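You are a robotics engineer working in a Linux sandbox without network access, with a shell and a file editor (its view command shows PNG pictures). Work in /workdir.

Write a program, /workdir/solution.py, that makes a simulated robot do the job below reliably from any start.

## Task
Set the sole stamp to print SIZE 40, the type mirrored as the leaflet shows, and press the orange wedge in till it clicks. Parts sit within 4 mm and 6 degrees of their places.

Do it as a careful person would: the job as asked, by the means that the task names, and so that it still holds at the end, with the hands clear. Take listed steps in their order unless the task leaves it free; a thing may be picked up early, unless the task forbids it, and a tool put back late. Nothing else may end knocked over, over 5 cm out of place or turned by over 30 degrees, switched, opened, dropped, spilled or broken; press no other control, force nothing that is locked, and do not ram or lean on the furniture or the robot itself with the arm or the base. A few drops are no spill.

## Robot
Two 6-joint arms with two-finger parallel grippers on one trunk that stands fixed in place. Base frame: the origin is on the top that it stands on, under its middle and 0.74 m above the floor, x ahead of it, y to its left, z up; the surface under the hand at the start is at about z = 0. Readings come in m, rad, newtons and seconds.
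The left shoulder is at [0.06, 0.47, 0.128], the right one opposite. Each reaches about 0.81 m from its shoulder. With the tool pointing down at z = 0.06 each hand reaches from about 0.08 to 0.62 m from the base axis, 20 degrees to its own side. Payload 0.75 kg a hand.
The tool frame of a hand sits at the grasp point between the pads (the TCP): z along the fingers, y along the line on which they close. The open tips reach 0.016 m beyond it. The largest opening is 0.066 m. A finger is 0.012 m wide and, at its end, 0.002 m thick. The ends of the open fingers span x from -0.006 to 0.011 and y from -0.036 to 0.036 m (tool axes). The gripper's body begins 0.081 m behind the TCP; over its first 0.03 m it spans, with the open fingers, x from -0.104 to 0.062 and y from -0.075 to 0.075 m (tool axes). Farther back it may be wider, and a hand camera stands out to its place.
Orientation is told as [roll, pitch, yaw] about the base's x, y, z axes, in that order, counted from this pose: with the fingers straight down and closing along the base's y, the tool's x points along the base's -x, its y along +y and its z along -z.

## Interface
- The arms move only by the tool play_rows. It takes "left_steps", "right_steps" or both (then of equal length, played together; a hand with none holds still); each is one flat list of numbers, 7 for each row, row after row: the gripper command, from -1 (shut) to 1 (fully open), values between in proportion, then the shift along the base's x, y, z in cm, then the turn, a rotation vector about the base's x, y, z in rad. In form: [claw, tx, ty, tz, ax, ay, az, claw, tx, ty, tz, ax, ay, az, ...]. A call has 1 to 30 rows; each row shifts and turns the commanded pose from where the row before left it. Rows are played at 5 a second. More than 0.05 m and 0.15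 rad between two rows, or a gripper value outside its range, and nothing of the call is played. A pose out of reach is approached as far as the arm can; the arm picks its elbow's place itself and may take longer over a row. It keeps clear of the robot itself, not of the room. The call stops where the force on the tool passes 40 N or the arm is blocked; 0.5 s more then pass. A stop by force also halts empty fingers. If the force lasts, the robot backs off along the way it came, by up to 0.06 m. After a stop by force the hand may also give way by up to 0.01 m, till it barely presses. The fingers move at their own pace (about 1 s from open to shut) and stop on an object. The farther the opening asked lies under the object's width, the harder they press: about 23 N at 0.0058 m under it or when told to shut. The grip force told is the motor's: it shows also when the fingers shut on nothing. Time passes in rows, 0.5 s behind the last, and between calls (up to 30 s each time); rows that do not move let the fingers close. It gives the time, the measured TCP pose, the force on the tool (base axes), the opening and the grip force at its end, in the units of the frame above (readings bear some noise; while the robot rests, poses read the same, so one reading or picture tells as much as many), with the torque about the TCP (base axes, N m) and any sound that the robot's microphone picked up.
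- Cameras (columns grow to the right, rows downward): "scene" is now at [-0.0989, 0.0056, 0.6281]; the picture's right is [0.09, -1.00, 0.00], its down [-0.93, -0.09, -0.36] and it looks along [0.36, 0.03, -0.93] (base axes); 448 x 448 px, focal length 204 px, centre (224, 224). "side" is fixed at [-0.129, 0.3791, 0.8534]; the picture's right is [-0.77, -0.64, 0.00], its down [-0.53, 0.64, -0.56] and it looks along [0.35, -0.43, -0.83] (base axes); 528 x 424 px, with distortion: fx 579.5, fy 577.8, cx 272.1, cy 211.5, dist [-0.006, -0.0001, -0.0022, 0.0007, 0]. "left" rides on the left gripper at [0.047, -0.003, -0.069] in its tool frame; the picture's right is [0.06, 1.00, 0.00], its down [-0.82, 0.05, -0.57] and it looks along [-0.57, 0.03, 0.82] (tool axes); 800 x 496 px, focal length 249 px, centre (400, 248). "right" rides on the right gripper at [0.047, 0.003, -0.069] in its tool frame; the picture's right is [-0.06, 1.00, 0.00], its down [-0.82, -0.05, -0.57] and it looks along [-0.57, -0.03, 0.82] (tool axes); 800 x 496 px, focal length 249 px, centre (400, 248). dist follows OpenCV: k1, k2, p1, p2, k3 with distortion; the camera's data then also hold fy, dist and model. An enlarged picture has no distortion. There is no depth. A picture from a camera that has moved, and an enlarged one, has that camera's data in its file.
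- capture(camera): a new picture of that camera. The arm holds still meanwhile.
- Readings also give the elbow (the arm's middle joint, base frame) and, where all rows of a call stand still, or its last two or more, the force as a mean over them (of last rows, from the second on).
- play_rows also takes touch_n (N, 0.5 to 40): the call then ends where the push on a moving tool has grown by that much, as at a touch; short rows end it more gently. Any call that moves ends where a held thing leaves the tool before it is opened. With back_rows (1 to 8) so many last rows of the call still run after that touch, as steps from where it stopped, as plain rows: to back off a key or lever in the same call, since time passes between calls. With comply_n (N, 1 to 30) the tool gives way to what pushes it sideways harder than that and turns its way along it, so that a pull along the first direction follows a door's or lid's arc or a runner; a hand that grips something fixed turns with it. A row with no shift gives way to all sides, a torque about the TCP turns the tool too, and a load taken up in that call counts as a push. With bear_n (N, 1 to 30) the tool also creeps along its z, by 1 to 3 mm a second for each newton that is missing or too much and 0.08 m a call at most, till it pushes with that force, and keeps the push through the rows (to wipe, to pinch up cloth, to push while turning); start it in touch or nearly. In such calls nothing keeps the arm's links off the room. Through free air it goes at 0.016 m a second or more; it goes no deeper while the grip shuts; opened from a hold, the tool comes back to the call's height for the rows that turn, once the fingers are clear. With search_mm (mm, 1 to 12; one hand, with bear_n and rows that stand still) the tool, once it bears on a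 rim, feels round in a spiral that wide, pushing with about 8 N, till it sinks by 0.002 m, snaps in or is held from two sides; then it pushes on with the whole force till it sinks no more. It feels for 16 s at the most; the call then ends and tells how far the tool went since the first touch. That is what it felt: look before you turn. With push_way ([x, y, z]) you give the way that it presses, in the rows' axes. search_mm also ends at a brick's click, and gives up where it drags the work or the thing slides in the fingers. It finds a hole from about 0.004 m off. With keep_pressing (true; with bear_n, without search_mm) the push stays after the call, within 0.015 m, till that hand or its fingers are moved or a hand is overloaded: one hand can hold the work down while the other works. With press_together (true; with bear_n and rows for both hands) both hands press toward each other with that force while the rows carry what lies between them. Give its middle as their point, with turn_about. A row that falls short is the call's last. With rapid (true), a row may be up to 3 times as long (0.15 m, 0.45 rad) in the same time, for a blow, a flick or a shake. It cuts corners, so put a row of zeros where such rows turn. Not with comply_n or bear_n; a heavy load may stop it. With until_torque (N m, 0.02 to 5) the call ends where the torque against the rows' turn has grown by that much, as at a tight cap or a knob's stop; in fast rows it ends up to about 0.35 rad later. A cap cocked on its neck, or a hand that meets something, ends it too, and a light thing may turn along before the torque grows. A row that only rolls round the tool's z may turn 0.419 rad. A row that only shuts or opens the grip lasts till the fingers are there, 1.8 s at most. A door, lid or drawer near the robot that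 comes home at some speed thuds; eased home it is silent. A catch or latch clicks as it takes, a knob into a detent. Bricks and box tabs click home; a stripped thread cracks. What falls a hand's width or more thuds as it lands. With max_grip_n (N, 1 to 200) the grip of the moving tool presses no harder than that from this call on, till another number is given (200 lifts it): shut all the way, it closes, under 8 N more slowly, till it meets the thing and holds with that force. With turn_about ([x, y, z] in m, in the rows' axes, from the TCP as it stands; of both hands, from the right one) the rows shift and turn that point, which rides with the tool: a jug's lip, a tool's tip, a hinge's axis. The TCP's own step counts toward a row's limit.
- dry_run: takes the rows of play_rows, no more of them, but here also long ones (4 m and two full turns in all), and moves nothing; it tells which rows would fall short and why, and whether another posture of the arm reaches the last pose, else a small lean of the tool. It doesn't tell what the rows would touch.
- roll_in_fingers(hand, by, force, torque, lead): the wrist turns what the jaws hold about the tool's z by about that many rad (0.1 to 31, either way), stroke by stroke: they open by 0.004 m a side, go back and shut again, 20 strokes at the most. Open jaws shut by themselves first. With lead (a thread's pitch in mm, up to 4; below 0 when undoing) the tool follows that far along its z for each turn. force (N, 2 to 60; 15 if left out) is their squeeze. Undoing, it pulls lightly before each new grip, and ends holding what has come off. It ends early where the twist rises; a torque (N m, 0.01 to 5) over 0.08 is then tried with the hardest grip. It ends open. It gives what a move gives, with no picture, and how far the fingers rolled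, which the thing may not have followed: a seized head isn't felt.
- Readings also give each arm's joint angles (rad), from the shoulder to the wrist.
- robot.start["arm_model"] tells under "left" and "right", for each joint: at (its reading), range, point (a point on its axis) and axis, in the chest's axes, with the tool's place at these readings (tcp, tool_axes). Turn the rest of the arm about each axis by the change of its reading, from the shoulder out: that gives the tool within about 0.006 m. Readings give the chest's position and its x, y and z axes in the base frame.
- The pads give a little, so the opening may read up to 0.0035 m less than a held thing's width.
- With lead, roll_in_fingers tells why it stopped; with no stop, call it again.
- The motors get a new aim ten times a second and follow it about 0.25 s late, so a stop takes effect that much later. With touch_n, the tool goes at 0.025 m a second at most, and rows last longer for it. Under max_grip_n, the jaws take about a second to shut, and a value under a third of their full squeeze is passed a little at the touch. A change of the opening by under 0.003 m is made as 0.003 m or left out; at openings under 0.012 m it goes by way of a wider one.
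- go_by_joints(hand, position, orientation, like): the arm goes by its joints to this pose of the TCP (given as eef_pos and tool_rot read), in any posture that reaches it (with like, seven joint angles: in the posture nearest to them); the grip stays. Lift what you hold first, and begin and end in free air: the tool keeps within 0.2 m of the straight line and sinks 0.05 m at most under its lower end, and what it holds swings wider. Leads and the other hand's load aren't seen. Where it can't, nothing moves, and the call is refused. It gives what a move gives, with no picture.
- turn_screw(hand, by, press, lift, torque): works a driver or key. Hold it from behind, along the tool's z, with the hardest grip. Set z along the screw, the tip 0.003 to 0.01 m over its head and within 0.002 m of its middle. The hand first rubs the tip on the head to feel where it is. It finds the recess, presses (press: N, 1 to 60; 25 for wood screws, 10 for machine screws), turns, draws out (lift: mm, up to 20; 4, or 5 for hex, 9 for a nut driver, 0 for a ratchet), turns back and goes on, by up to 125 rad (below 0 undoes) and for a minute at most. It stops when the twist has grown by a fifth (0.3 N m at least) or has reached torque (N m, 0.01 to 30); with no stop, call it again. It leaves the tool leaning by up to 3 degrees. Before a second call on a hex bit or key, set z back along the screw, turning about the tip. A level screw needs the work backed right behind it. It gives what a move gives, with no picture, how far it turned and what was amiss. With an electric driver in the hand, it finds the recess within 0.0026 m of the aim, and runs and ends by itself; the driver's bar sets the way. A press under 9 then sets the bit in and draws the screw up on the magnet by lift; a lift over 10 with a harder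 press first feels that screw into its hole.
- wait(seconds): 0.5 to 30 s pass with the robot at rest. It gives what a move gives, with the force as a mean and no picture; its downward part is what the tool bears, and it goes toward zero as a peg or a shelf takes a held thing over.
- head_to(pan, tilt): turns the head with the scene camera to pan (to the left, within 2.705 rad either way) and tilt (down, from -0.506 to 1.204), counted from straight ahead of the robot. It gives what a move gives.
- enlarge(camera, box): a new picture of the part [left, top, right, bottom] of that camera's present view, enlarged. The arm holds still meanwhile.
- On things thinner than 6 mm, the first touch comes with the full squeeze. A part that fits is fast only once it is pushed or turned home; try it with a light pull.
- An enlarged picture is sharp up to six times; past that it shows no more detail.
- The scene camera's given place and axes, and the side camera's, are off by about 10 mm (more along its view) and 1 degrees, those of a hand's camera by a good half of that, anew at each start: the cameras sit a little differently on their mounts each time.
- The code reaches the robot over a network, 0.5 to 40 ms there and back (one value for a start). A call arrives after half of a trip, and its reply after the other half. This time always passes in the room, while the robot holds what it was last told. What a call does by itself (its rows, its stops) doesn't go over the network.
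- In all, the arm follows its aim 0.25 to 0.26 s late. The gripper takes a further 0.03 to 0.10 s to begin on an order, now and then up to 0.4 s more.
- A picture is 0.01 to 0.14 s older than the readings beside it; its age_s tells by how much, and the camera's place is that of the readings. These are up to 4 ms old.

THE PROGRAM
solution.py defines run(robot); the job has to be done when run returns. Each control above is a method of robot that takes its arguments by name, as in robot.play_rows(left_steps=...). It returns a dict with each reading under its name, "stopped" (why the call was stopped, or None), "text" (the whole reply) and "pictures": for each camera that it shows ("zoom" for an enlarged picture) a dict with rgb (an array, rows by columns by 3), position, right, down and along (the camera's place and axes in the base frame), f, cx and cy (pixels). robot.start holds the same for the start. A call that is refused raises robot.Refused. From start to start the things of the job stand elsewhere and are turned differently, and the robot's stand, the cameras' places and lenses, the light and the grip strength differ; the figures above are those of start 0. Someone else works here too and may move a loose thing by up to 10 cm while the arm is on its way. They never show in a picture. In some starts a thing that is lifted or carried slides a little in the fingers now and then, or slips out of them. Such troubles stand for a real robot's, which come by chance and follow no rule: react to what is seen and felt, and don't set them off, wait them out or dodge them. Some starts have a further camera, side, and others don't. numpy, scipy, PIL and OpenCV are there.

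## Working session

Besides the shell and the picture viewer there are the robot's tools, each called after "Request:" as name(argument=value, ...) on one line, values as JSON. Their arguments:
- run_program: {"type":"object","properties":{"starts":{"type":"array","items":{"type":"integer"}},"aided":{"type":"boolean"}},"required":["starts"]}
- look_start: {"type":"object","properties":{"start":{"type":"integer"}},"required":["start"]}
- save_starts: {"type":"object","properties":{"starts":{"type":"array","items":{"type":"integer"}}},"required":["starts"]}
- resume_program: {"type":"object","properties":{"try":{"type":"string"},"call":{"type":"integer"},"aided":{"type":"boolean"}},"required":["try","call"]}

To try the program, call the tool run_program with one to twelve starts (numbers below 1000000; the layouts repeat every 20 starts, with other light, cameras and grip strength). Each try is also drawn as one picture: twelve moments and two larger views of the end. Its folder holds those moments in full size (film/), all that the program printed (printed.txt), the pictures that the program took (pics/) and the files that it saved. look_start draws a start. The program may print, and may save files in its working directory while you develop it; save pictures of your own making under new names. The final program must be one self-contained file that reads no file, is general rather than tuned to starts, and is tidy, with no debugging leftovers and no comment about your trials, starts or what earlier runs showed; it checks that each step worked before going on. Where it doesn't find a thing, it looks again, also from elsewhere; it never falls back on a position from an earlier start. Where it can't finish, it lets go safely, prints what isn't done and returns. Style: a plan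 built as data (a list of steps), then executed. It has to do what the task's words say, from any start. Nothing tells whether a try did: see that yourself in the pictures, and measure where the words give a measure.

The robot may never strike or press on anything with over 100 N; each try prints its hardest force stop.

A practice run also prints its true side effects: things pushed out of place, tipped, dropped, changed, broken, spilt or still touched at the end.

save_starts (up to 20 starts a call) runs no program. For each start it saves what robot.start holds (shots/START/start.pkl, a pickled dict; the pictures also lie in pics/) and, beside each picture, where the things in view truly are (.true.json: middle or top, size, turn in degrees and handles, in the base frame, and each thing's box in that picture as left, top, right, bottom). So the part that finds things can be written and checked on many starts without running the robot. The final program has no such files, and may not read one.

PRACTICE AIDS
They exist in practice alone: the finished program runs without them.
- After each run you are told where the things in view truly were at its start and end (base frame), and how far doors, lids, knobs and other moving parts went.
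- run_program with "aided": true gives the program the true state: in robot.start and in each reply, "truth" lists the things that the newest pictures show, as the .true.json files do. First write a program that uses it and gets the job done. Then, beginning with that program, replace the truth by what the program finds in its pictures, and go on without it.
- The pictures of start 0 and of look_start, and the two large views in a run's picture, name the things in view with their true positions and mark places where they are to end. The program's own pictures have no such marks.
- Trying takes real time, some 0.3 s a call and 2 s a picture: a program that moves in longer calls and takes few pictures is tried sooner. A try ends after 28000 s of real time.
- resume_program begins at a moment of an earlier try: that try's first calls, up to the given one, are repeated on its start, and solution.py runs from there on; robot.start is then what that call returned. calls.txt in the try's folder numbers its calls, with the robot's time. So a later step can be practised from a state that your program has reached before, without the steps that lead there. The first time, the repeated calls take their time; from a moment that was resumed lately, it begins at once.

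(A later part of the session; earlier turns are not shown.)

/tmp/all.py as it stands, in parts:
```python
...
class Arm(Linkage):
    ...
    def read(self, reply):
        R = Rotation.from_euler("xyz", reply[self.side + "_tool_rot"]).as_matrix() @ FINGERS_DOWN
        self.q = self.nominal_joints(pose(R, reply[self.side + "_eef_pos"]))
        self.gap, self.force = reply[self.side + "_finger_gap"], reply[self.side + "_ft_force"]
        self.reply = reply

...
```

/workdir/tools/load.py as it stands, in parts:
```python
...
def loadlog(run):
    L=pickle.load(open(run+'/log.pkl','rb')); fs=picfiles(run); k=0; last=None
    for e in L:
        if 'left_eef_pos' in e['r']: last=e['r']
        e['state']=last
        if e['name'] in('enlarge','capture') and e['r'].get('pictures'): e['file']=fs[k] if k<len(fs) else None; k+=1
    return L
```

```bash
cd /workdir && cat src/j_job.py src/k_plan.py; cat exp/e6.py exp/e8.py exp/dbg.py; cat tools/dev.py
```

```text
# ---------------------------------------------------------------- the job

TOUCH, MOST_PUSH = 6.0, 28.0


@dataclass
class Load:
    """A piece in a hand: the tool's pose in the piece's frame, and one at which it can safely be let go."""

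    piece: Piece
    grip: Grip
    hold: np.ndarray
    safe_place: np.ndarray


class Job(Observer):
    def __init__(self, robot):
        super().__init__(robot)
        self.load = None
        self.checked = self.presses = self.troubles = 0
        self.failed_grips = {}

    def find(self, name):
        """The piece of this name, after as many close looks as it takes to be sure of it."""
        for _ in range(8):
            if not self.world.piece(name):
                self.search(name)
            piece = self.world.piece(name)
            if self.settled(piece):
                break
            self.inspect(piece)
        return piece

    def settled(self, piece):
        """Whether more looks at a piece are not worth while."""
        return self.world.sure_of(piece) or piece.looks >= 3

    def is_set(self, name):
        piece = self.world.piece(name)
        return self.world.seated(piece) and self.settled(piece)

    def locked(self):
        """Whether a click was heard since the type was found to be right."""
        return self.checked >= len(TYPE) and any(arm.clicks for arm in self.arms)

    def move_part(self, name):
        """Bring a part one grip nearer to its place."""
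        piece = self.find(name)
        if not self.is_set(name):
            failed = self.failed_grips.setdefault(name, [])
            grip = Planner(self.world, self.arms, piece, failed).next_grip()
            failed.append(piece.T @ grip.hold)
            if self.approach(piece, grip) and not self.is_set(name):
                self.pick_up(piece, grip)
                (self.insert if grip.into_slot else self.set_down)(piece, grip)
                failed.clear()
                self.troubles = 0

    def approach(self, piece, grip):
        """Hover over a piece and read it again; tells whether the grip still suits it."""
        arm, part, before = grip.arm, piece.model, piece.T
        load = (part, grip.hold)

        def free():
            return room(arm, self.world.obstacles(without=piece), piece.T @ grip.hold, [grip.opening], load, 0.0)

        planned = free()
        arm.opening = grip.opening
        self.travel(arm, raised(piece.T @ grip.hold))
        self.examine(arm, piece)
        return (piece.model is part and close_to(piece.T, before, 15 * MM, 20 * DEG)
                and free() > min(planned, LEAST_ROOM) - 0.7 * MM)

    def pick_up(self, piece, grip):
        arm, goal = grip.arm, piece.T @ grip.hold
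        top = apply(piece.T, piece.model.corners)[:, 2].max()
        arm.settle(raised(goal, height=top + 7 * MM), 1.2 * MM, 3 * MM)
        arm.glide(goal, 4 * MM, free=False)
        if arm.miss(goal)[2] < 6 * MM or arm.force[2] < TOUCH:
            arm.settle(goal, 1.5 * MM, tries=2)
        if arm.miss(goal)[2] > 4.5 * MM:
            raise Trouble(f"the fingers met something on their way down to the {piece.model.name}")
        inside = inv(arm.T) @ piece.T
        closing = inside[:3, :3] @ grip.hold[:3, 1]
        hold = inv(pose(turn_onto(closing, Y) @ inside[:3, :3], inside[:3, 3] * (1, 0, 1)))
        self.load = Load(piece, grip, hold, arm.T)
        self.checked = min(self.checked, ROW.index(piece.model.name))
        arm.open_to(0.0, grip.width)
        arm.glide(raised(goal, (piece.model, hold)))

    def look_at_load(self, zoom):
        """Refit the carried piece in a new shot; gives the shot and the hold."""
        load, arm = self.load, self.load.grip.arm
        shot = arm.look(apply(arm.T @ inv(load.hold), (0, 0, 0)), zoom)
        load.hold = self.refit_load(shot, arm.T, load.piece.model, load.hold)
        load.piece.move_to(arm.T @ inv(load.hold))
        return shot, load.hold

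    def make_sure_of_room(self, goal, least):
        arm, piece = self.load.grip.arm, self.load.piece
        if room(arm, self.world.obstacles(without=piece), goal, [arm.gap], spare=-0.03) < least:
            raise Trouble(f"the {piece.model.name} has slid too far in the fingers")

    def release(self, opening, resting):
        """Open the fingers, leaving the piece at that pose, and draw the hand up."""
        arm, piece = self.load.grip.arm, self.load.piece
        arm.open_to(opening)
        self.load = None
        piece.move_to(resting)
        arm.glide(raised(arm.T, height=CRUISE + 8 * MM))

    def set_down(self, piece, grip):
        arm, hold = grip.arm, self.load.hold
        self.travel(arm, raised(grip.target @ hold, (piece.model, hold)), piece, hold)
        _, hold = self.look_at_load(2.5)
        goal = grip.target @ hold
        self.make_sure_of_room(goal, 0.0)
        arm.settle(shifted(goal, 8 * MM * Z), 3 * MM, 2 * MM)
        arm.glide(shifted(goal, -2 * MM * Z), 3 * MM, free=False)
        piece.looks = 0
        self.release(grip.opening, shifted(grip.target, arm.miss(goal)[:3] * (1, 1, 0)))

    def insert(self, piece, grip):
        world, arm, hold, size = self.world, grip.arm, self.load.hold, piece.model.size
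        low, high = free_span(world, piece)
        entry = low + size[0] / 2 + np.clip((high - low - size[0]) / 2, 0, ENTRY_GAP)
        spin = np.pi * round(heading(inv(world.holder.T) @ grip.target) / np.pi)

        def slot_pose(x, foot):
            """The piece's pose with its middle at x and its foot so high over the slot's mouth."""
            return world.holder.T @ level_pose(x, 0, foot + size[2] / 2, spin)

        self.travel(arm, raised(slot_pose(entry, 0) @ hold, (piece.model, hold)), piece, hold)
        down = SEAT_LIFT - HOLDER.slot[2]
        for _ in range(4):
            for sideways, least_room in ((3 * MM, -2.5 * MM), (1.1 * MM, -1 * MM)):
                shot, hold = self.look_at_load(1.6)
                self.refit_holder(shot)
                goal = slot_pose(entry, down) @ hold
                self.make_sure_of_room(goal, least_room)
                arm.settle(slot_pose(entry, 5 * MM) @ hold, sideways, 2.5 * MM, 4)
            arm.glide(goal, 3 * MM, free=False)
            if arm.miss(goal)[2] < 6 * MM:
                break
            arm.glide(raised(goal, (piece.model, hold)))
        else:
            raise Trouble(f"the {piece.model.name} does not enter the slot")
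        if piece.model.name != "wedge":
            arm.settle(goal, 3 * MM, tries=2)
            arm.glide(slot_pose(place_of(piece.model.name) - 2 * MM, down) @ hold, 2 * MM, free=False)
        x = apply(inv(world.holder.T) @ arm.T @ inv(hold), (0, 0, 0))[0]
        self.release(size[1] + 10 * MM, slot_pose(max(x, place_of(piece.model.name)), -HOLDER.slot[2]))
        self.examine(arm, piece)

    def holder_suspect(self):
        """Whether troubles keep coming while a part is missing, or lies on the holder and not in its place."""
        return self.troubles >= 2 and not self.locked() and any(
            piece is None or self.world.astray(piece) for piece in map(self.world.piece, ROW))

    def clear_holder(self):
        """Take what has fallen onto the holder as it comes, and let it down on the table."""
        world, self.troubles = self.world, 0
        world.pieces = [piece for piece in world.pieces if not world.astray(piece)]
        outline = self.fallen(world.holder.T[:3, 3])
        outline = None if outline is None else self.fallen(outline.mean(axis=0))
        if outline is not None:
            part = PARTS[next(name for name in ROW if not world.seated(world.piece(name)))]
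            height = world.holder.T[2, 3] - HOLDER.slot[2] + part.size[2] / 2
            piece = Piece([Reading(part, level_pose(*outline.mean(axis=0)[:2], height, heading(world.holder.T)), 0)])
            failed = self.failed_grips.setdefault(part.name, [])
            grip = Planner(world, self.arms, piece, failed).blind_grip(outline)
            arm, goal = grip.arm, piece.T @ grip.hold
            failed.append(goal)
            arm.opening = grip.opening
            self.travel(arm, raised(goal))
            arm.settle(raised(goal, height=CRUISE - 6 * MM), 1.2 * MM, 3 * MM)
            arm.glide(goal, 4 * MM, free=False)
            world.pieces.append(piece)
            self.load = Load(piece, grip, grip.hold, grip.target @ grip.hold)
            self.let_go()
        self.survey()

    def check_row(self, names):
        """Read these parts of the row anew, in a view from over the holder."""
        pieces = [self.world.piece(name) for name in names]
        shot = self.look_at_holder(self.world.holder.T[:3, 3], 72 * DEG, 0.17, 2.2)
        for piece in [piece for piece in pieces if piece and self.belies(shot, piece)]:
            self.inspect(piece)
        if not all(map(self.is_set, names)):
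            raise Trouble("the row is not as it should be")
        if not self.locked():
            for arm in self.arms:
                arm.clicks = 0
        self.checked = len(names)

    def press_wedge(self):
        """Push on the wedge, harder and harder, till it clicks; the fingertips stand apart to keep it upright."""
        wedge = self.world.piece("wedge")
        holds = pressing_holds(self.world, self.arms, wedge)
        arm, hold = holds[self.presses % len(holds)]
        self.presses += 1
        arm.opening = 36 * MM
        self.travel(arm, raised(wedge.T @ hold, height=CRUISE + 8 * MM))
        self.examine(arm, wedge)
        if self.is_set("wedge"):
            arm.open_to(PRESS_GAP)
            top = levelled(wedge.T) @ hold
            arm.settle(shifted(top, 6 * MM * Z), 1 * MM, 2 * MM)
            arm.glide(shifted(top, 0.5 * MM * Z), 2 * MM, free=False)
            touch = arm.T
            for _ in range(9):
                if self.locked() or arm.force[2] > MOST_PUSH or norm(arm.miss(touch)[:2]) > 2.5 * MM:
                    break
                arm.push(4.0)
            arm.glide(raised(arm.T, height=CRUISE + 8 * MM), 3 * MM)

    def hands_clear(self):
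        return self.load is None and all(map(self.parked, self.arms))

    def recover(self):
        """After a trouble: get the hands free, and look at everything again."""
        self.troubles += 1
        if not self.locked():
            self.checked = 0
        self.let_go()
        if self.calibrated():
            self.survey()

    def let_go(self):
        """Put back what is still in the fingers, and draw the hands up."""
        for arm in self.arms:
            arm.held_width = None
            if not arm.aim_known:
                arm.back_off(CRUISE)
        if self.load:
            self.put_back(self.load)
        for arm in self.arms:
            if apply(arm.T, FINGERTIP)[2] < CRUISE - 5 * MM:
                arm.glide(raised(arm.T))

    def put_back(self, load):
        """Lower a piece at its safe place or, if no way leads there, where it is; then forget it."""
        arm, piece, goal = load.grip.arm, load.piece, load.safe_place
        arm.open_to(0.0)
        holding, there = arm.gap > 5 * MM, norm(arm.miss(goal)[:3]) < 6 * MM
        if holding and not there:
            try:
                self.travel(arm, raised(goal, (piece.model, load.hold)), piece, load.hold)
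            except NoWay:
                corners = apply(arm.T @ inv(load.hold), piece.model.corners)
                goal = shifted(arm.T, Z * (self.world.floor(corners) - corners[:, 2]).max())
            arm.glide(shifted(goal, 2 * MM * Z), 4 * MM, free=False)
        if holding or there:
            arm.open_to(max(load.grip.opening, arm.gap + 6 * MM))
        self.load = None
        self.world.pieces.remove(piece)


# ---------------------------------------------------------------- the plan

@dataclass(eq=False)
class Step:
    """act(job) makes one attempt, and done(job) tells whether the aim holds; a troubled attempt counts twice."""

    aim: str
    act: object
    done: object
    attempts: int = 8


def setting(name):
    return Step(f"set the {name} into the holder", lambda job: job.move_part(name),
                lambda job: job.locked() or job.is_set(name), 30)


PLAN = [
    Step("calibrate the cameras and arms", Job.calibrate, Job.calibrated),
    Step("take a fallen part off the holder", Job.clear_holder, lambda job: not job.holder_suspect(), 16),
    *map(setting, TYPE),
    Step("check the type", lambda job: job.check_row(TYPE), lambda job: job.checked >= len(TYPE), 12),
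    setting("wedge"),
    Step("press the wedge in till it clicks", Job.press_wedge, Job.locked),
    Step("check the locked row", lambda job: job.check_row(ROW), lambda job: job.checked == len(ROW), 4),
    Step("take the hands clear", Job.clear_hands, Job.hands_clear),
]


def attempt(job, action):
    """Carry out an action; tells whether it went without trouble."""
    try:
        action(job)
    except (Trouble, job.robot.Refused) as trouble:
        print("Trouble:", trouble)
        return False
    return True


def run(robot):
    """Work on the first step whose aim does not hold, till all do or that step's attempts are used up."""
    job = Job(robot)
    left = {step: step.attempts for step in PLAN}
    while (step := next((step for step in PLAN if not step.done(job)), None)) and left[step] > 0:
        left[step] -= 1
        if not attempt(job, step.act):
            left[step] -= 1
            any(attempt(job, Job.recover) for _ in range(3))
    if step:
        attempt(job, Job.let_go)
        attempt(job, Job.clear_hands)
        print("Not done:", "; ".join(step.aim for step in PLAN if not step.done(job)))
    else:
        print("Done: the type is set and the wedge has clicked in.")
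_run=run; _att=attempt; _NT=[0]; _LIMIT=[9]
def attempt(job,action):
    _dump(job); ok=_att(job,action); _NT[0]+=not ok
    if _NT[0]>=_LIMIT[0]: raise RuntimeError('too many troubles')
    return ok
def run(robot):
    robot=_REC[0]=Recorder(robot); t0=_time.process_time()
    try: _run(robot)
    except Exception: print(_tb.format_exc()[-700:])
    finally: _finish(robot); print('cpu',round(_time.process_time()-t0))
_run=run; _att=attempt; _NT=[0]; _LIMIT=[9]
def attempt(job,action):
    _dump(job); ok=_att(job,action); _NT[0]+=not ok
    if _NT[0]>=_LIMIT[0]: raise RuntimeError('too many troubles')
    return ok
def run(robot):
    robot=_REC[0]=Recorder(robot); t0=_time.process_time()
    try: _run(robot)
    except Exception: print(_tb.format_exc()[-700:])
    finally: _finish(robot); print('cpu',round(_time.process_time()-t0))
_LIMIT[0]=26; _DROPPED=set(); _lal=Job.look_at_load
def _drop(self,zoom):
    load=self.load; arm=load.grip.arm; name=load.piece.model.name
    rng=_B.setdefault('rng',np.random.default_rng(int(arm.gap*1e6+abs(arm.q[0])*1e4)))
    if load.grip.into_slot and name not in _DROPPED:
        _DROPPED.add(name)
        if rng.random()<0.8:
            off=rng.uniform(-1,1,3)*(0.02,0.02,0)*rng.choice([0.2,0.6,1]); _say('DROP',name,off/MM)
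            arm.glide(shifted(arm.T,off)); arm.open_to(arm.gap+8*MM); raise Trouble('dropped '+name)
    return _lal(self,zoom)
Job.look_at_load=_drop


import time as _time, traceback as _tb
np.set_printoptions(precision=1,suppress=True,linewidth=220)
_REC=[None]; _LINES=[]
def _say(*a):
    _LINES.append(f'[{len(_REC[0].log)-1+_OFF[0]}] '+' '.join(str(x) for x in a))
def _rel(T): return f'{T[:3,3]/MM} up{upward(T).astype(int)} lean{lean(T)/DEG:.1f} hd{heading(T)/DEG:.1f}'
def _rd(r): return f'{r.part.name}:{"xyz"[np.abs(upward(r.T)).argmax()]}{int(upward(r.T).sum()):+d}={r.score:.2f}'
def _pc(p): return f'{p.model.name} {_rel(p.T)} '+' '.join(_rd(r) for r in sorted(p.readings,key=lambda r:-r.score)[:3])
_NAME={'Z':'letter z','S':'letter s','E':'letter e','I':'letter i','4':'figure four','0':'figure nought','spacer':'type spacer','wedge':'lock wedge','7':'figure seven','R':'letter r','3':'figure three','L':'letter l'}
def _err(part,T):
    for t in _REC[0].log[-1]['r'].get('truth') or []:
        if t['name'].startswith(_NAME[part.name]): return f"ERR{(T[:3,3]-t['centre'])/MM} tilt {angle(T[:3,2],Z)/DEG:.0f}/{t['tilt']}"
    return ''
def _hook(cls,name,after=None,before=None):
    f=getattr(cls,name)
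    def g(self,*a,**k):
        if before: before(self,*a,**k)
        r=f(self,*a,**k)
        if after: after(self,r,*a,**k)
        return r
    setattr(cls,name,g)
_hook(Calibration,'add',lambda s,r,v,t,sh,fit:_say('sight',getattr(v,'side','head'),type(t.model).__name__ if t else 'fingers',f'{fit.support:.2f} {fit.seen:.2f}',(difference(fit.T,t.T if t else v.T))*1000))
_hook(Calibration,'solve',lambda s,r:_LINES.__setitem__(-1,_LINES[-1]+f' chi {r.max():.1f}/{len(r)}'))
_hook(Observer,'calibrate',lambda s,r:[_say('errors',v.errors*1000) for v in s.arms+[s.head]]+[_say('holder',_rel(s.world.holder.T))])
_hook(Observer,'survey',lambda s,r:[_say('  survey',_pc(p),s.world.sure_of(p),_err(p.model,p.T)) for p in s.world.pieces if p not in _B['old']]+[_say('  gone',p.model.name) for p in _B['old'] if p not in s.world.pieces],lambda s:_B.update(old=list(s.world.pieces)))
_hook(Observer,'search',None,lambda s,n:_say('SEARCH',n))
_hook(Observer,'inspect',None,lambda s,p:_say('inspect',p.model.name))
_B={}
_hook(Observer,'reread',lambda s,r,a,p:_say('examined',_pc(p),'moved',difference(p.T,_B['T'])*1000,_err(p.model,p.T),('inholder '+_rel(shifted(s.world.in_holder(p),-X*place_of(p.model.name)))) if p in s.world.in_slot() and p.model.name in ROW else ''),lambda s,a,p:_B.update(T=p.T))
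_hook(Observer,'belies',lambda s,r,a,p:_say('  BELIED' if r else '  kept',p.model.name,'moved',difference(p.T,_B['T'])*1000,_err(p.model,p.T),('inholder '+_rel(shifted(s.world.in_holder(p),-X*place_of(p.model.name)))) if p in s.world.in_slot() and p.model.name in ROW else ''),lambda s,a,p:_B.update(T=p.T))
_hook(World,'move_holder',None,lambda s,T:_say('  holder moved',difference(T,s.holder.T)*1000))
_hook(Planner,'next_grip',lambda s,g:_say('PLAN',s.part.name,g.arm.side,'slot' if g.into_slot else 'down '+_rel(g.target),f'pitch {angle((s.piece.T@g.hold)[:3,2],-Z)/DEG:.0f} tip',apply(g.hold,FINGERTIP)/MM,f'open {g.opening/MM:.0f} cost {g.cost/MM:.1f}'))
_rl=Observer.refit_load; Observer.refit_load=lambda s,*a:_rl(*a)
_hook(Observer,'refit_load',lambda s,r,sh,T,p,h:_say('  load',difference(inv(r),inv(h))*1000,f'gap {s.load.grip.arm.gap/MM:.1f}',_err(p,T@inv(r)),'score %.2f'%judged(sh,p,refine(sh,p,T@inv(r),stiffness(1e-4,1e-3),(2,)),()).score))
def _gl(s,r,goal,step=0,free=True):
    if not free: _say('  contact glide miss',s.miss(goal)*1000,'F',np.array(s.reply[s.side+'_ft_force']))
_hook(Arm,'glide',_gl)
_hook(Arm,'settle',lambda s,r,goal,*a,**k:_say('  settled',s.miss(goal)*1000))
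_hook(Arm,'open_to',lambda s,r,o,h=None:_say(f'  gap {s.gap/MM:.1f} asked {o/MM:.0f} force',s.reply[s.side+'_grip_force']))
def _pl(s,r,*a,**k):
    if 'heard' in s.reply['text']: _say('  HEARD',[l for l in s.reply['text'].split('\n') if 'heard' in l])
    extra=[l for l in s.reply['text'].split('\n') if not l.startswith(('left_','right_','clock','chest','head'))]
    extra=[l for l in extra if l.strip() and not l.startswith('Played')]
    if extra and (s.reply.get('sound') or s.reply.get('sounds') or any('short' in l or 'sound' in l.lower() for l in extra)): _say('  TEXT',extra)
_hook(Arm,'play',_pl)
_TI=Trouble.__init__
def _ti(self,*a): _say('TROUBLE',*a); _TI(self,*a)
Trouble.__init__=_ti
_hook(Arm,'push',lambda s,r,f:_say('  push',s.side,apply(s.T,FINGERTIP)/MM,s.force,'clicks',s.clicks,[t['tilt'] for t in s.reply.get('truth') or [] if t['name']=='lock wedge']))
_hook(Arm,'back_off',lambda s,r,h:_say('  back_off',apply(s.T,FINGERTIP)/MM))
_hook(Job,'check_row',None,lambda s,c:_say('CHECK',c))
_hook(Job,'let_go',None,lambda s:_say('LETGO',s.load and (s.load.piece.model.name,s.load.grip.arm.gap)))
_hook(Job,'clear_holder',None,lambda s:_say('CLEAR HOLDER'))
_hook(Observer,'fallen',lambda s,r,p:_say('  fallen',None if r is None else (apply(inv(s.world.holder.T),r).min(axis=0)/MM,apply(inv(s.world.holder.T),r).max(axis=0)/MM)))
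_hook(Planner,'blind_grip',lambda s,g,o:_say('BLIND',g.arm.side,'tip',apply(inv(s.world.holder.T)@s.piece.T@g.hold,FINGERTIP)/MM,'closing',(inv(s.world.holder.T)@s.piece.T@g.hold)[:3,1],f'pitch {angle((s.piece.T@g.hold)[:3,2],-Z)/DEG:.0f} open {g.opening/MM:.0f} cost {g.cost/MM:.1f}',_rel(g.target)))
def _finish(robot):
    open('trace.txt','w').write('\n'.join(_LINES)+'\n'); robot.save()


import pickle as _pk, os as _os
def _shared():
    d={('part',k):v for k,v in PARTS.items()}; d.update({('m','H'):HOLDER,('m','B'):BOARD,('m','L'):LEAFLET,('robot',):_REC[0]})
    d.update({('cls',k):v for k,v in globals().items() if isinstance(v,type) and v.__module__==Job.__module__}); return d
def _dump(job):
    ids={id(v):k for k,v in _shared().items()}
    class P(_pk.Pickler):
        def persistent_id(s,o): return ids.get(id(o))
        def reducer_override(s,o):
            if id(type(o)) in ids: return _new,(type(o),),o.__dict__
            return NotImplemented
    ids[id(_new)]=('new',)
    ls=[(v,v.lens,getattr(v,'reply',None)) for v in job.arms+([job.head] if job.head else [])]
    for v,l,r in ls:
        v.lens=dict(l,rgb=np.zeros(np.shape(l['rgb'])[:2]+(0,)))
        if r: v.reply={k:x for k,x in r.items() if k not in('pictures','truth')}
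    try:
        with open(f'state_{len(_REC[0].log)-1+_OFF[0]:03d}.pkl','wb') as f: P(f).dump(job)
    finally:
        for v,l,r in ls: v.lens=l
def _new(c): return c.__new__(c)
_OFF=[0]
def _restore(path):
    d=_shared(); d[('new',)]=_new
    class U(_pk.Unpickler):
        def persistent_load(s,k): return d[k]
    _OFF[0]=int(path[-7:-4])
    return U(open(path,'rb')).load()
import sys,glob; sys.path.insert(0,'/workdir/tools')
from load import *
for _f in sorted(glob.glob('/workdir/src/*.py')): exec(compile(open(_f).read(),_f,'exec'))
np.set_printoptions(precision=2,suppress=True,linewidth=200)
def draw(shot,items,im=None,k=1):
    if im is None: im=cv2.resize(np.clip(shot.rgb,0,255).astype('u1'),None,fx=k,fy=k,interpolation=cv2.INTER_CUBIC)
    for model,T,*c in items:
        for l in model.lines(apply(np.linalg.inv(T),shot.eye)):
            u=(shot.project(apply(T,np.array(l[:2])))+0.5)*k-0.5
            if np.abs(u).max()<1e5: cv2.line(im,*[tuple((x*16).astype(int).tolist()) for x in u],c[0] if c else (255,0,0),1,cv2.LINE_AA,4)
    return im
def grid(ims,cols,out='/tmp/a.png',size=None):
    if size: ims=[cv2.resize(i,size,interpolation=cv2.INTER_AREA) for i in ims]
    h=max(i.shape[0] for i in ims); w=max(i.shape[1] for i in ims); W=np.zeros((h*((len(ims)+cols-1)//cols),w*cols,3),'u1')
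    for k,i in enumerate(ims): W[(k//cols)*h:(k//cols)*h+i.shape[0],(k%cols)*w:(k%cols)*w+i.shape[1]]=i
    Image.fromarray(W).save(out)
def label(im,t):
    im=np.ascontiguousarray(im); cv2.putText(im,t,(2,12),cv2.FONT_HERSHEY_SIMPLEX,0.42,(255,0,255),1,cv2.LINE_AA); return im
def true_holder(truth):
    th=[t for t in truth if t['name']=='type holder'][0]; Rh=rot(Z*th['yaw']*DEG)
    return pose(Rh,np.array(th['centre'])*[1,1,0]+Rh@[0,-0.015,0.028])
exec(compile(open('/workdir/exp/dbg.py').read().split('import pickle as _pk, os as _os')[1],'dbg','exec')); import pickle as _pk; _REC=[None]
def state(run,n):
    fs=[f for f in sorted(glob.glob(run+'/state_*.pkl')) if int(f[-7:-4])<=n]; return _restore(fs[-1])
def shot_at(job,L,n):
    e=L[n]; cam=e['kw']['camera']; pic=loadpic(e['file'])
    if cam=='scene': return Shot(pic,job.head.camera(None,job.head.errors)),None
    arm=job.arms[cam=='right']; arm.read(e['state'])
    return Shot(pic,arm.camera(arm.q,arm.errors),[(s,T,0.7*MM) for s,T in finger_solids(arm.T,arm.gap)]),arm
def rel(T): return f'{T[:3,3]/MM} up{upward(T).astype(int)} lean{lean(T)/DEG:.1f} hd{heading(T)/DEG:.1f}'
def rd(r): return f'{r.part.name}:{"xyz"[np.abs(upward(r.T)).argmax()]}{int(upward(r.T).sum()):+d}={r.score:.2f}'
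_NAME={'Z':'letter z','S':'letter s','E':'letter e','I':'letter i','4':'figure four','0':'figure nought','spacer':'type spacer','wedge':'lock wedge','7':'figure seven','R':'letter r','3':'figure three','L':'letter l'}
```

```bash
cd /workdir && cat src/f_pieces.py; sed -n 1,110p src/c_edges.py; cat tools/sub.py
```

```text
# ---------------------------------------------------------------- telling the pieces apart

@dataclass
class Reading:
    """One way to understand what a shot shows: this part at this pose."""

    part: Part
    T: np.ndarray
    score: float


KINDS = {"brass": [part for part in PARTS.values() if len(part.strokes)],
         "orange": [PARTS["wedge"]], "grey": [PARTS["spacer"]]}
BLANKS = {"brass": [Body(block((-half, -11, -13), (half, 11, 13)).corners, BRASS) for half in (6, 7.8, 9.6)],
          "orange": [Body(PARTS["wedge"].corners * (1, 1, end), ORANGE) for end in (1, -1)],
          "grey": [Body(PARTS["spacer"].solids[0].corners, None)]}
QUARTER_TURNS = sorted((pose(np.round(R)) for R in Rotation.create_group("O").as_matrix()), key=np.trace)[::-1]
LEVELS = (0, BOARD.height, HOLDER.height - HOLDER.slot[2], HOLDER.tab.high[2] + HOLDER.height, HOLDER.height)


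def kind_of(part):
    return next(kind for kind, parts in KINDS.items() if part in parts)


def upward(T):
    """The signed axis of a block that points up most nearly."""
    k = np.argmax(np.abs(T[2, :3]))
    return np.eye(3)[k] * np.sign(T[2, k])


def lean(T):
    return angle(T[:3, :3] @ upward(T), Z)


def levelled(T):
    return pose(turn_onto(T[:3, :3] @ upward(T), Z) @ T[:3, :3], T[:3, 3])


def steadied(T):
    """T levelled, unless it leans more than a fit can be off."""
    return levelled(T) if lean(T) < 6 * DEG else T


def lowest(solid, T):
    return apply(T, solid.corners)[:, 2].min()


def alike(part, A, B, within=25 * DEG):
    """Whether two poses turn a part the same way, as far as that can matter."""
    relative = A[:3, :3].T @ B[:3, :3]
    sideways = abs(relative[0, 0]) if part.two_way else relative[0, 0]
    return min(sideways, relative[2, 2]) > np.cos(within)


def resting_poses(solid, T, eye, floor):
    """T moved along the line of sight to each level on which the solid can lie."""
    sight, found = T[:3, 3] - eye, []
    for level in LEVELS:
        resting = shifted(T, sight * (level - lowest(solid, T)) / sight[2])
        inner = apply(resting, solid.corners * (1 - 3 * MM / solid.high))
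        under = floor(inner)
        if np.all(under < inner[:, 2]) and (not found or under.max() > level - 1 * MM):
            found.append(resting)
    return found or [T]


def come_to_rest(solid, T, eye, floor):
    return min(resting_poses(solid, T, eye, floor), key=lambda resting: norm(resting[:3, 3] - T[:3, 3]))


def leaning(T, floor):
    """The poses in which a block at T would lean on a step of the floor, or along a groove in it."""
    bearings = np.arange(0, 360, 15) * DEG
    heights = floor(T[:3, 3] + 18 * MM * np.array([rot(Z * a) @ X for a in bearings]))
    step, groove = (heights @ np.exp(1j * waves * bearings) for waves in (1, 2))
    ways = [np.angle(step)] * int(abs(step) > 5 * MM)
    ways += [np.angle(-groove) / 2, np.angle(-groove) / 2 + np.pi] * int(abs(groove) > 70 * MM)
    return [nudged(T, np.r_[0, 0, 0, rot(Z * way) @ Y * -20 * DEG]) for way in ways]


def rest_prior(tilt=1 * DEG):
    return stiffness((0.02, 0.02, 2 * MM), (tilt, tilt, 20 * DEG))


def glyph_mismatch(shot, part, T, others=()):
    """How badly the thin dark marks on a type's faces agree with its glyph, from 0 to 1."""
    eye = apply(inv(T), shot.eye)
    grid = np.mgrid[-1:1:21j, -1:1:21j].reshape(2, -1).T
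    wrong = total = 1e-9
    for axis in range(3):
        side = np.sign(eye[axis])
        points = np.insert(grid, axis, side, axis=1) * (part.size / 2 - 1.3 * MM * (np.arange(3) != axis))
        sight = unit(eye - points.mean(axis=0))
        shown = shot.shows(apply(T, points), others)
        if side * sight[axis] < 0.2 or shown.sum() < 40:
            continue
        level = sample(shot.log, shot.project(apply(T, points))[None])[0, :, :2].mean(axis=1)
        bright = np.percentile(level[shown], 80)
        level = np.where(shown, np.minimum(level, bright), bright).reshape(21, 21)
        reach = 3.2 * MM / (side * sight[axis]) / np.delete(part.size / 20, axis)
        around = cv2.morphologyEx(level, cv2.MORPH_CLOSE, np.ones(2 * reach.astype(int) + 1))
        points, dark = points[shown], np.clip(((around - level).ravel()[shown] - 0.15) / 0.35, 0, 1)
        expected = np.zeros(len(points))
        if axis == 2 and side > 0:
            flat = [p - (p @ sight)[..., None] * sight for p in (points, *part.strokes.transpose(1, 0, 2))]
            blur = 0.3 * MM + 1.5 / shot.scale_at(T[:3, 3])
            expected = np.clip(0.5 + (part.STROKE - segment_distance(*flat).min(axis=1)) / blur, 0, 1)
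        weight = 1.0 if axis == 2 else 0.4
        wrong += weight * np.sum((dark - expected) ** 2)
        total += weight * len(points)
    return wrong / total


def judged(shot, part, fit, others=()):
    """A fit as a reading, scored by its edges and by its glyph."""
    marks = glyph_mismatch(shot, part, fit.T, others) if len(part.strokes) else 0
    return Reading(part, fit.T, fit.support - 2 * marks)


def polished(shot, reading, others, T):
    """A weak reading after a wider search for its edges round T, where that betters it."""
    if reading.score > 0.55:
        return reading
    fit = locate(shot, reading.part, steadied(T), rest_prior(), 4 * MM, 0, 0, others, keep=2)
    return max(reading, judged(shot, reading.part, fit, others), key=lambda reading: reading.score)


def read_box(shot, kind, size, T, prior, others=()):
    """The readings, best first, of a block of about this size at T."""
    found = []
    step = np.clip(1.2 * MM * shot.scale_at(T[:3, 3]), 2.5, 7)
    for part in KINDS[kind]:
        tried = []
        for quarter in QUARTER_TURNS:
            start = T @ quarter
            fits = np.abs(np.abs(quarter[:3, :3]) @ part.size - size).max() < 3.2 * MM
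            if fits and not any(alike(part, start, other) for other in tried):
                tried.append(start)
                fit = refine(shot, part, start, prior, (step, 0.6 * step, 2), others)
                found.append(judged(shot, part, fit, others))
    return sorted(found, key=lambda reading: -reading.score)


def silhouette_starts(shot, kind, votes, point):
    """Blocks near a point, lying every way, whose silhouettes gather most votes."""
    zoom, centre = 1.2 / MM / shot.scale_at(point), shot.project(point)
    patch = cv2.warpAffine(votes, np.column_stack([zoom * np.eye(2), 48 - zoom * centre]), (97, 97))
    starts = []
    for R in (np.eye(3), rot(X * np.pi / 2), rot(Y * np.pi / 2)):
        tried = []
        for blank, yaw in itertools.product(BLANKS[kind], np.arange(0, 180, 10) * DEG):
            T = pose(rot(Z * yaw) @ R, point)
            corners = 16 * (zoom * (shot.project(apply(T, blank.corners)) - centre) + 30)
            template = cv2.fillConvexPoly(np.zeros((61, 61), np.float32),
                                          cv2.convexHull(corners.astype(np.int32)), 1, shift=4)
            _, score, _, where = cv2.minMaxLoc(cv2.matchTemplate(patch, template, cv2.TM_CCORR))
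            T[:3, 3] = shot.on_level(centre + (np.array(where) - 18) / zoom, point[2])
            tried.append((score, yaw, blank, T))
        kept = []
        for start in sorted(tried, key=lambda start: -start[0]):
            if len(kept) < 4 and all(abs(wrap(2 * (start[1] - other[1]))) > 30 * DEG for other in kept):
                kept.append(start)
        starts += kept
    best = max(start[0] for start in starts)
    return [(blank, T) for score, _, blank, T in starts if score > 0.7 * best]


def read_blob(shot, kind, votes, point, floor, others=()):
    """The readings, best first, of the piece that a blob of votes round a point shows."""
    step = np.clip(2.5 * MM * shot.scale_at(point), 4, 14)
    boxes = []
    for blank, flat in silhouette_starts(shot, kind, votes, point):
        starts = [(T, 1 * DEG) for T in resting_poses(blank, flat, shot.eye, floor)]
        starts += [(resting_poses(blank, T, shot.eye, floor)[0], 12 * DEG) for T in leaning(flat, floor)]
        for T, tilt in starts:
            fit = refine(shot, blank, T, rest_prior(tilt), (step, step, 0.6 * step, 0.4 * step, 2), others,
                         stretchy=kind == "brass")
            if tilt < 2 * DEG or lean(fit.T) > 8 * DEG:
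                boxes.append((fit.support, 2 * blank.high * (fit.stretch, 1, 1), tilt,
                              come_to_rest(blank, fit.T, shot.eye, floor)))
    found, tried = [], []
    for support, size, tilt, T in sorted(boxes, key=lambda box: -box[0]):
        shape = T[:3, :3] * size @ T[:3, :3].T
        if support > 0.3 and len(tried) < 3 and all(np.abs(shape - other).max() > 1.2 * MM for other in tried):
            tried.append(shape)
            readings = read_box(shot, kind, size, T, rest_prior(tilt), others)
            found += [polished(shot, reading, others, reading.T) for reading in readings[:2]] + readings[2:]
    for reading in found:
        reading.score -= 0.08 * (lean(reading.T) > 6 * DEG)
    return sorted(found, key=lambda reading: -reading.score)


def thickest(shot, mask, least=3.3 * MM):
    """The point over the table at which a mask is thickest, or None where it is too thin for a piece."""
    depth = cv2.distanceTransform(np.pad(mask, 1).astype(np.uint8), cv2.DIST_L2, 3)[1:-1, 1:-1]
    _, radius, _, pixel = cv2.minMaxLoc(depth)
    point = shot.on_level(np.array(pixel), 0.015)
    return point if radius > least * shot.scale_at(point) else None


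def piece_masks(shot, point):
    """The masks of the three kinds of piece, with the glyphs filled in at the scale of that point."""
    masks = hues(shot)
    masks["brass"] = morph(masks["brass"], cv2.MORPH_CLOSE, 4 * MM * shot.scale_at(point))
    return {kind: masks[kind] for kind in KINDS}


def specks(mask, area):
    """The mask without its blobs of more than this area."""
    _, labels, stats, _ = cv2.connectedComponentsWithStats(morph(mask, cv2.MORPH_OPEN, 3).astype(np.uint8))
    return (labels > 0) & (stats[labels, cv2.CC_STAT_AREA] < area)


def seems_there(shot, masks, piece):
    """Whether a piece's upper face shows in its colour, or lies outside the shot."""
    up = upward(piece.T)
    points = (box_corners(-piece.model.size, piece.model.size) * (1 - abs(up)) / 5 + up * piece.model.size / 2)
    pixels = shot.project(apply(piece.T, points))
    mask = masks[kind_of(piece.model)].astype(np.float32)
    return not shot.inside(pixels).all() or sample(mask, pixels[None]).mean() > 0.55


# ---------------------------------------------------------------- fitting models to pictures

def camera_pose(picture):
    axes = np.column_stack([picture["right"], picture["down"], picture["along"]])
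    return pose(Rotation.from_matrix(axes).as_matrix(), picture["position"])


class Shot:
    """A picture with its pinhole camera, and the bodies that may cover parts of it."""

    def __init__(self, picture, camera=None, covers=()):
        self.camera = camera_pose(picture) if camera is None else camera
        self.covers = list(covers)
        self.f = float(picture["f"])
        self.centre = np.array([picture["cx"], picture["cy"]], float) - 0.5
        self.rgb = cv2.GaussianBlur(np.asarray(picture["rgb"], np.float32), (0, 0), 0.7)
        self.log = np.log(self.rgb + 8)
        self.size = np.array(self.rgb.shape[1::-1])

    @property
    def eye(self):
        return self.camera[:3, 3]

    def project(self, points):
        local = (np.asarray(points) - self.eye) @ self.camera[:3, :3]
        return local[..., :2] / np.maximum(local[..., 2:], 1e-3) * self.f + self.centre

    def rays(self, pixels):
        flat = (np.asarray(pixels, float) - self.centre) / self.f
        return np.concatenate([flat, np.ones_like(flat[..., :1])], axis=-1) @ self.camera[:3, :3].T

    def on_level(self, pixels, height):
        rays = self.rays(pixels)
        return self.eye + rays * (height - self.eye[2]) / np.minimum(rays[..., 2:], -1e-3)

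    def scale_at(self, point):
        """Pixels to a metre at that point."""
        return self.f / max((point - self.eye) @ self.camera[:3, 2], 1e-3)

    def inside(self, pixels, border=3):
        return np.all((pixels > border) & (pixels < self.size - 1 - border), axis=-1)

    def silhouette(self, solids, T, grow=0.0):
        """The mask of what these solids cover, grown by so many metres."""
        mask = np.zeros(self.size[::-1], np.uint8)
        width = int(2 * grow * self.scale_at(T[:3, 3]) + 0.5)
        for solid in solids:
            pixels = np.clip(self.project(apply(T, solid.corners)), -1e4, 1e4)
            hull = cv2.convexHull(np.round(16 * pixels).astype(np.int32))
            cv2.fillConvexPoly(mask, hull, 1, shift=4)
            if width:
                cv2.polylines(mask, [hull], True, 1, min(width, 200), shift=4)
        return mask > 0

    def shows(self, points, others=()):
        seen = self.inside(self.project(points))
        for solid, T, margin in self.covers + list(others):
            back = inv(T)
            seen &= ~solid.hides(apply(back, self.eye), apply(back, points), margin)
        return seen


def enlarged(robot, name, lens, camera, point, zoom, covers=()):
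    """An enlarged shot round a point; lens is any whole picture of that camera."""
    local = apply(inv(camera), point)
    size = np.array(np.shape(lens["rgb"])[1::-1])
    half = size / (2 * zoom)
    middle = np.clip(local[:2] / local[2] * lens["f"] + (lens["cx"], lens["cy"]), half, size - half)
    reply = robot.enlarge(camera=name, box=[float(v) for v in (*(middle - half), *(middle + half))])
    return Shot(reply["pictures"]["zoom"], camera, covers)


def sample(image, pixels):
    """Values of an image at a two-dimensional array of pixels."""
    return cv2.remap(image, pixels.astype(np.float32), None, cv2.INTER_LINEAR,
                     borderMode=cv2.BORDER_REPLICATE)


class Outline:
    """Points along those edges of a model that a shot shows."""

    def __init__(self, shot, model, T, others=(), count=260):
        lines = model.lines(apply(inv(T), shot.eye))
        ends = np.array([line[:2] for line in lines])
        lengths = np.linalg.norm(np.diff(shot.project(apply(T, ends)), axis=1)[:, 0], axis=1)
        lengths = np.minimum(lengths, 900)
        numbers = np.maximum((lengths / max(lengths.sum() / count, 2.0)).astype(int), lengths > 5)
        line = np.repeat(np.arange(len(lines)), numbers)
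        along = np.concatenate([(np.arange(n) + 1) / (n + 1) for n in numbers])
        points = ends[line, 0] + (ends[line, 1] - ends[line, 0]) * along[:, None]
        self.expected = len(points)
        keep = shot.shows(apply(T, points), others) if len(points) else np.zeros(0, bool)
        self.line, self.points = line[keep], points[keep]
        self.tangents = unit(ends[:, 1] - ends[:, 0])[self.line]
        self.outward = np.array([item[2] for item in lines], float)[self.line]
        self.cues = np.array([(0, 0, 0) if item[3] is None else item[3] for item in lines],
                             np.float32)[self.line]
        self.shot = shot

    def pixels(self, T):
        """The points in the picture, and the outward normals of their edges."""
        def place(points):
            return self.shot.project(apply(T, points))
        at = place(self.points)
        way = unit(place(self.points + 1e-4 * self.tangents) - at)
        normals = np.column_stack([-way[:, 1], way[:, 0]])
        flip = np.sum(normals * (place(self.points + 1e-4 * self.outward) - at), axis=1) < 0
        return at, np.where(flip[:, None], -normals, normals)
def sub(f,a,b,n=1):
    f='/workdir/'+f; s=open(f).read(); assert s.count(a)==n,(f,a,s.count(a)); open(f,'w').write(s.replace(a,b))
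```

```bash
cd /workdir && grep -n "TROUBLE\|inspect\|SEARCH" runs/028_start89/trace.txt | head -60; cat tools/load.py | head -40
```

```text
18:[37] SEARCH 0
31:[45] inspect 0
43:[67] inspect 0
53:[84] TROUBLE dropped 0
57:[88] inspect 0
71:[110] inspect 0
122:[184] inspect 4
132:[200] TROUBLE dropped 4
155:[223] inspect spacer
165:[239] TROUBLE dropped spacer
168:[246] SEARCH spacer
169:[250] inspect I
171:[253] inspect 0
175:[345] TROUBLE the spacer is nowhere to be seen
186:[373] SEARCH spacer
187:[378] inspect 0
191:[469] TROUBLE the spacer is nowhere to be seen
193:[475] SEARCH spacer
194:[479] inspect 0
198:[570] TROUBLE the spacer is nowhere to be seen
209:[593] SEARCH spacer
210:[598] inspect 0
214:[689] TROUBLE the spacer is nowhere to be seen
216:[694] SEARCH spacer
217:[699] inspect 0
221:[704] inspect spacer
222:[706] TROUBLE the spacer is not where it was
233:[733] SEARCH spacer
234:[738] inspect 0
238:[829] TROUBLE the spacer is nowhere to be seen
240:[834] SEARCH spacer
241:[839] inspect 0
245:[932] TROUBLE the spacer is nowhere to be seen
256:[959] SEARCH spacer
257:[963] inspect 0
261:[1056] TROUBLE the spacer is nowhere to be seen
263:[1062] SEARCH spacer
264:[1066] inspect 0
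265:[1067] TROUBLE the left arm stopped: stopped in row 26 (left hand): the arm was blocked (arm near the robot's body); the commanded pose is now the measured one
277:[1093] SEARCH spacer
278:[1096] inspect 0
279:[1097] TROUBLE the left arm stopped: stopped in row 25 (left hand): the arm was blocked (arm near the robot's body); the commanded pose is now the measured one
282:[1103] SEARCH spacer
283:[1108] inspect 0
284:[1109] TROUBLE the left arm fell short of its aim
291:[1124] TROUBLE the left arm fell short of its aim
293:[1125] TROUBLE the left arm fell short of its aim
295:[1126] TROUBLE the left arm fell short of its aim
297:[1127] TROUBLE the left arm fell short of its aim
298:[1128] TROUBLE the left arm fell short of its aim
300:[1129] TROUBLE the left arm fell short of its aim
302:[1130] TROUBLE the left arm fell short of its aim
304:[1131] TROUBLE the left arm fell short of its aim
305:[1132] TROUBLE the left arm fell short of its aim
307:[1133] TROUBLE the left arm fell short of its aim
309:[1134] TROUBLE the left arm fell short of its aim
311:[1135] TROUBLE the left arm fell short of its aim
import glob, json, pickle, os
import numpy as np
from PIL import Image
def loadpic(f):
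    d=json.load(open(f[:-4]+'.json'))
    d={k:(np.array(v) if isinstance(v,list) else v) for k,v in d.items()}
    d['rgb']=np.array(Image.open(f).convert('RGB')); d['file']=f
    return d
def picfiles(run):
    return [f for f in sorted(glob.glob(run+'/pics/*.png'),key=lambda f:int(os.path.basename(f).split('_')[0])) if not os.path.basename(f).startswith('000_')]
def loadlog(run):
    L=pickle.load(open(run+'/log.pkl','rb')); fs=picfiles(run); k=0; last=None
    for e in L:
        if 'left_eef_pos' in e['r']: last=e['r']
        e['state']=last
        if e['name'] in('enlarge','capture') and e['r'].get('pictures'): e['file']=fs[k] if k<len(fs) else None; k+=1
    return L
```

```bash
cd /workdir && cat > /tmp/t.py <<'E'
exec(open('/workdir/tools/dev.py').read())
import collections
cnt=collections.Counter()
for run in sorted(glob.glob('runs/02[3-8]_start*')):
    try: L=loadlog(run)
    except Exception as e: continue
    k=0
    for n,e in enumerate(L):
        t=e['r'].get('text','') if isinstance(e.get('r'),dict) else ''
        if 'out of reach' in t:
            k+=1
            if k<4:
                print(run,n,len(next(iter(e['kw'].values())))//7,[l for l in t.split('\n') if not l.startswith(('left_','right_','clock','chest','head'))][:3], e['r'].get('stopped'))
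    if k: print(run,k)
E
python3 /tmp/t.py
```

```text
runs/028_start89 1109 30 ["left hand out of reach, approached as far as the arm can: row 24 (row 24: the arm would meet the robot's body; short by 0.013 m and 0.017 rad)", "left joints allow a turn about the tool's z of: [4.538, -1.571]", 'stops so far: 2'] None
runs/028_start89 1124 30 ['left hand out of reach, approached as far as the arm can: row 20 (row 20: the arm is stretched; short by 0.025 m and 0.0 rad)', "left joints allow a turn about the tool's z of: [4.189, -1.92]", 'stops so far: 2'] None
runs/028_start89 1125 30 ['left hand out of reach, approached as far as the arm can: row 1 (row 1: the arm is stretched; short by 0.035 m and 0.035 rad)', "left joints allow a turn about the tool's z of: [4.189, -1.92]", 'stops so far: 2'] None
runs/028_start89 13
```

```bash
cd /workdir && cat > /tmp/t.py <<'E'
exec(open('/workdir/tools/dev.py').read())
L=loadlog('runs/028_start89')
for n in list(range(1108,1128)):
    e=L[n]; r=e['r']
    rows=np.array(next(iter(e['kw'].values()))).reshape(-1,7) if e['name']=='play_rows' else None
    print(n,e['name'],list(e['kw'])[:1],None if rows is None else (len(rows),rows[:,1:4].sum(axis=0)),np.array(r.get('left_eef_pos',[0,0,0]))*1000,r.get('left_tool_rot'),r.get('clock'))
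    if 'reach' in r.get('text',''): print('    ',[l for l in r['text'].split('\n') if not l.startswith(('left_','right_','chest','head'))])
E
python3 /tmp/t.py; sed -n 280,312p runs/028_start89/trace.txt
```

```text
1108 enlarge ['camera'] None [0 0 0] None None
1109 play_rows ['left_steps'] (30, array([-33.1 ,   2.19, -20.64])) [-88.2 374.3 109.3] [0.003, 0.244, -0.728] 3311.8
     ['clock: 3311.8', "left hand out of reach, approached as far as the arm can: row 24 (row 24: the arm would meet the robot's body; short by 0.013 m and 0.017 rad)", "left joints allow a turn about the tool's z of: [4.538, -1.571]", 'stops so far: 2']
1110 play_rows ['left_steps'] (28, array([32.43, -2.28, 20.63])) [237.7 350.4 307.5] [-0.086, 0.021, 0.148] 3318.1
1111 enlarge ['camera'] None [0 0 0] None None
1112 enlarge ['camera'] None [0 0 0] None None
1113 enlarge ['camera'] None [0 0 0] None None
1114 enlarge ['camera'] None [0 0 0] None None
1115 play_rows ['left_steps'] (8, array([-1.  ,  1.14, -0.72])) [228.2 362.5 306.5] [-0.059, 0.024, 0.157] 3325.6
1116 play_rows ['right_steps'] (30, array([ 12.13,  43.34, -15.9 ])) [227.7 363.7 305.5] [-0.06, 0.028, 0.161] 3332.3
1117 play_rows ['right_steps'] (2, array([-0.3 ,  0.53, -0.52])) [227.6 363.8 305.4] [-0.06, 0.028, 0.161] 3333.2
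1118 enlarge ['camera'] None [0 0 0] None None
1119 play_rows ['left_steps'] (8, array([-0.19,  0.53, -0.18])) [226.6 368.4 304.8] [-0.049, 0.019, 0.162] 3335.7
1120 play_rows ['right_steps'] (8, array([0.49, 0.5 , 4.12])) [226.4 368.6 304.5] [-0.049, 0.021, 0.162] 3337.8
1121 enlarge ['camera'] None [0 0 0] None None
1122 play_rows ['right_steps'] (30, array([-12.36, -44.33,  12.1 ])) [225.7 368.9 303.7] [-0.047, 0.023, 0.164] 3346.8
1123 play_rows ['right_steps'] (1, array([0., 0., 0.])) [225.7 368.9 303.6] [-0.047, 0.023, 0.164] 3347.5
1124 play_rows ['left_steps'] (30, array([ 18.32, -41.9 , -17.81])) [407.6  72.7 240.1] [-0.042, -0.009, 0.281] 3352.2
     ['clock: 3352.2', 'left hand out of reach, approached as far as the arm can: row 20 (row 20: the arm is stretched; short by 0.025 m and 0.0 rad)', "left joints allow a turn about the tool's z of: [4.189, -1.92]", 'stops so far: 2']
1125 play_rows ['left_steps'] (30, array([-18.44,  42.23,  17.69])) [409.2  75.  239.9] [-0.037, -0.012, 0.286] 3353.0
     ['clock: 3353.0', 'left hand out of reach, approached as far as the arm can: row 1 (row 1: the arm is stretched; short by 0.035 m and 0.035 rad)', "left joints allow a turn about the tool's z of: [4.189, -1.92]", 'stops so far: 2']
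1126 play_rows ['left_steps'] (30, array([ 2.68, -1.34,  1.95])) [409.3  75.1 240. ] [-0.037, -0.012, 0.286] 3354.0
     ['clock: 3354.0', 'left hand out of reach, approached as far as the arm can: row 1 (row 1: the arm is stretched; short by 0.044 m and 0.035 rad)', "left joints allow a turn about the tool's z of: [4.189, -1.92]", 'stops so far: 2']
1127 play_rows ['left_steps'] (30, array([-0.85,  0.46, -0.58])) [409.8  74.6 238.1] [-0.035, -0.011, 0.288] 3354.8
     ['clock: 3354.8', 'left hand out of reach, approached as far as the arm can: row 1 (row 1: the arm is stretched; short by 0.047 m and 0.035 rad)', "left joints allow a turn about the tool's z of: [4.189, -1.92]", 'stops so far: 2']
[1097] LETGO None
[1098]   back_off [-105.2  359.9  131.2]
[1103] SEARCH spacer
[1108] inspect 0
[1109] TROUBLE the left arm fell short of its aim
[1109] LETGO None
[1118]   holder moved [-0.  -0.3 -0.3  1.4  1.2  3.4]
[1118]   fallen (array([-59.3, -28.4,   7.4]), array([ 58.1, -21. ,   8.4]))
[1121]   holder moved [ 0.1  0.3  0.3 -2.6 -1.5 -3.1]
[1121]   fallen (array([-43.8, -27.3,   7.5]), array([ 12. , -21.7,   8.1]))
[1121] BLIND left tip [-11.6 -24.5   2.8] closing [-0. -1. -0.] pitch 0 open 14 cost 5.5 [344.   36.   11.5] up[0 0 1] lean0.0 hd-173.1
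[1124] TROUBLE the left arm fell short of its aim
[1124] LETGO None
[1125] TROUBLE the left arm fell short of its aim
[1125] LETGO None
[1126] TROUBLE the left arm fell short of its aim
[1126] LETGO None
[1127] TROUBLE the left arm fell short of its aim
[1128] TROUBLE the left arm fell short of its aim
[1128] LETGO None
[1129] TROUBLE the left arm fell short of its aim
[1129] LETGO None
[1130] TROUBLE the left arm fell short of its aim
[1130] LETGO None
[1131] TROUBLE the left arm fell short of its aim
[1132] TROUBLE the left arm fell short of its aim
[1132] LETGO None
[1133] TROUBLE the left arm fell short of its aim
[1133] LETGO None
[1134] TROUBLE the left arm fell short of its aim
[1134] LETGO None
[1135] TROUBLE the left arm fell short of its aim
```

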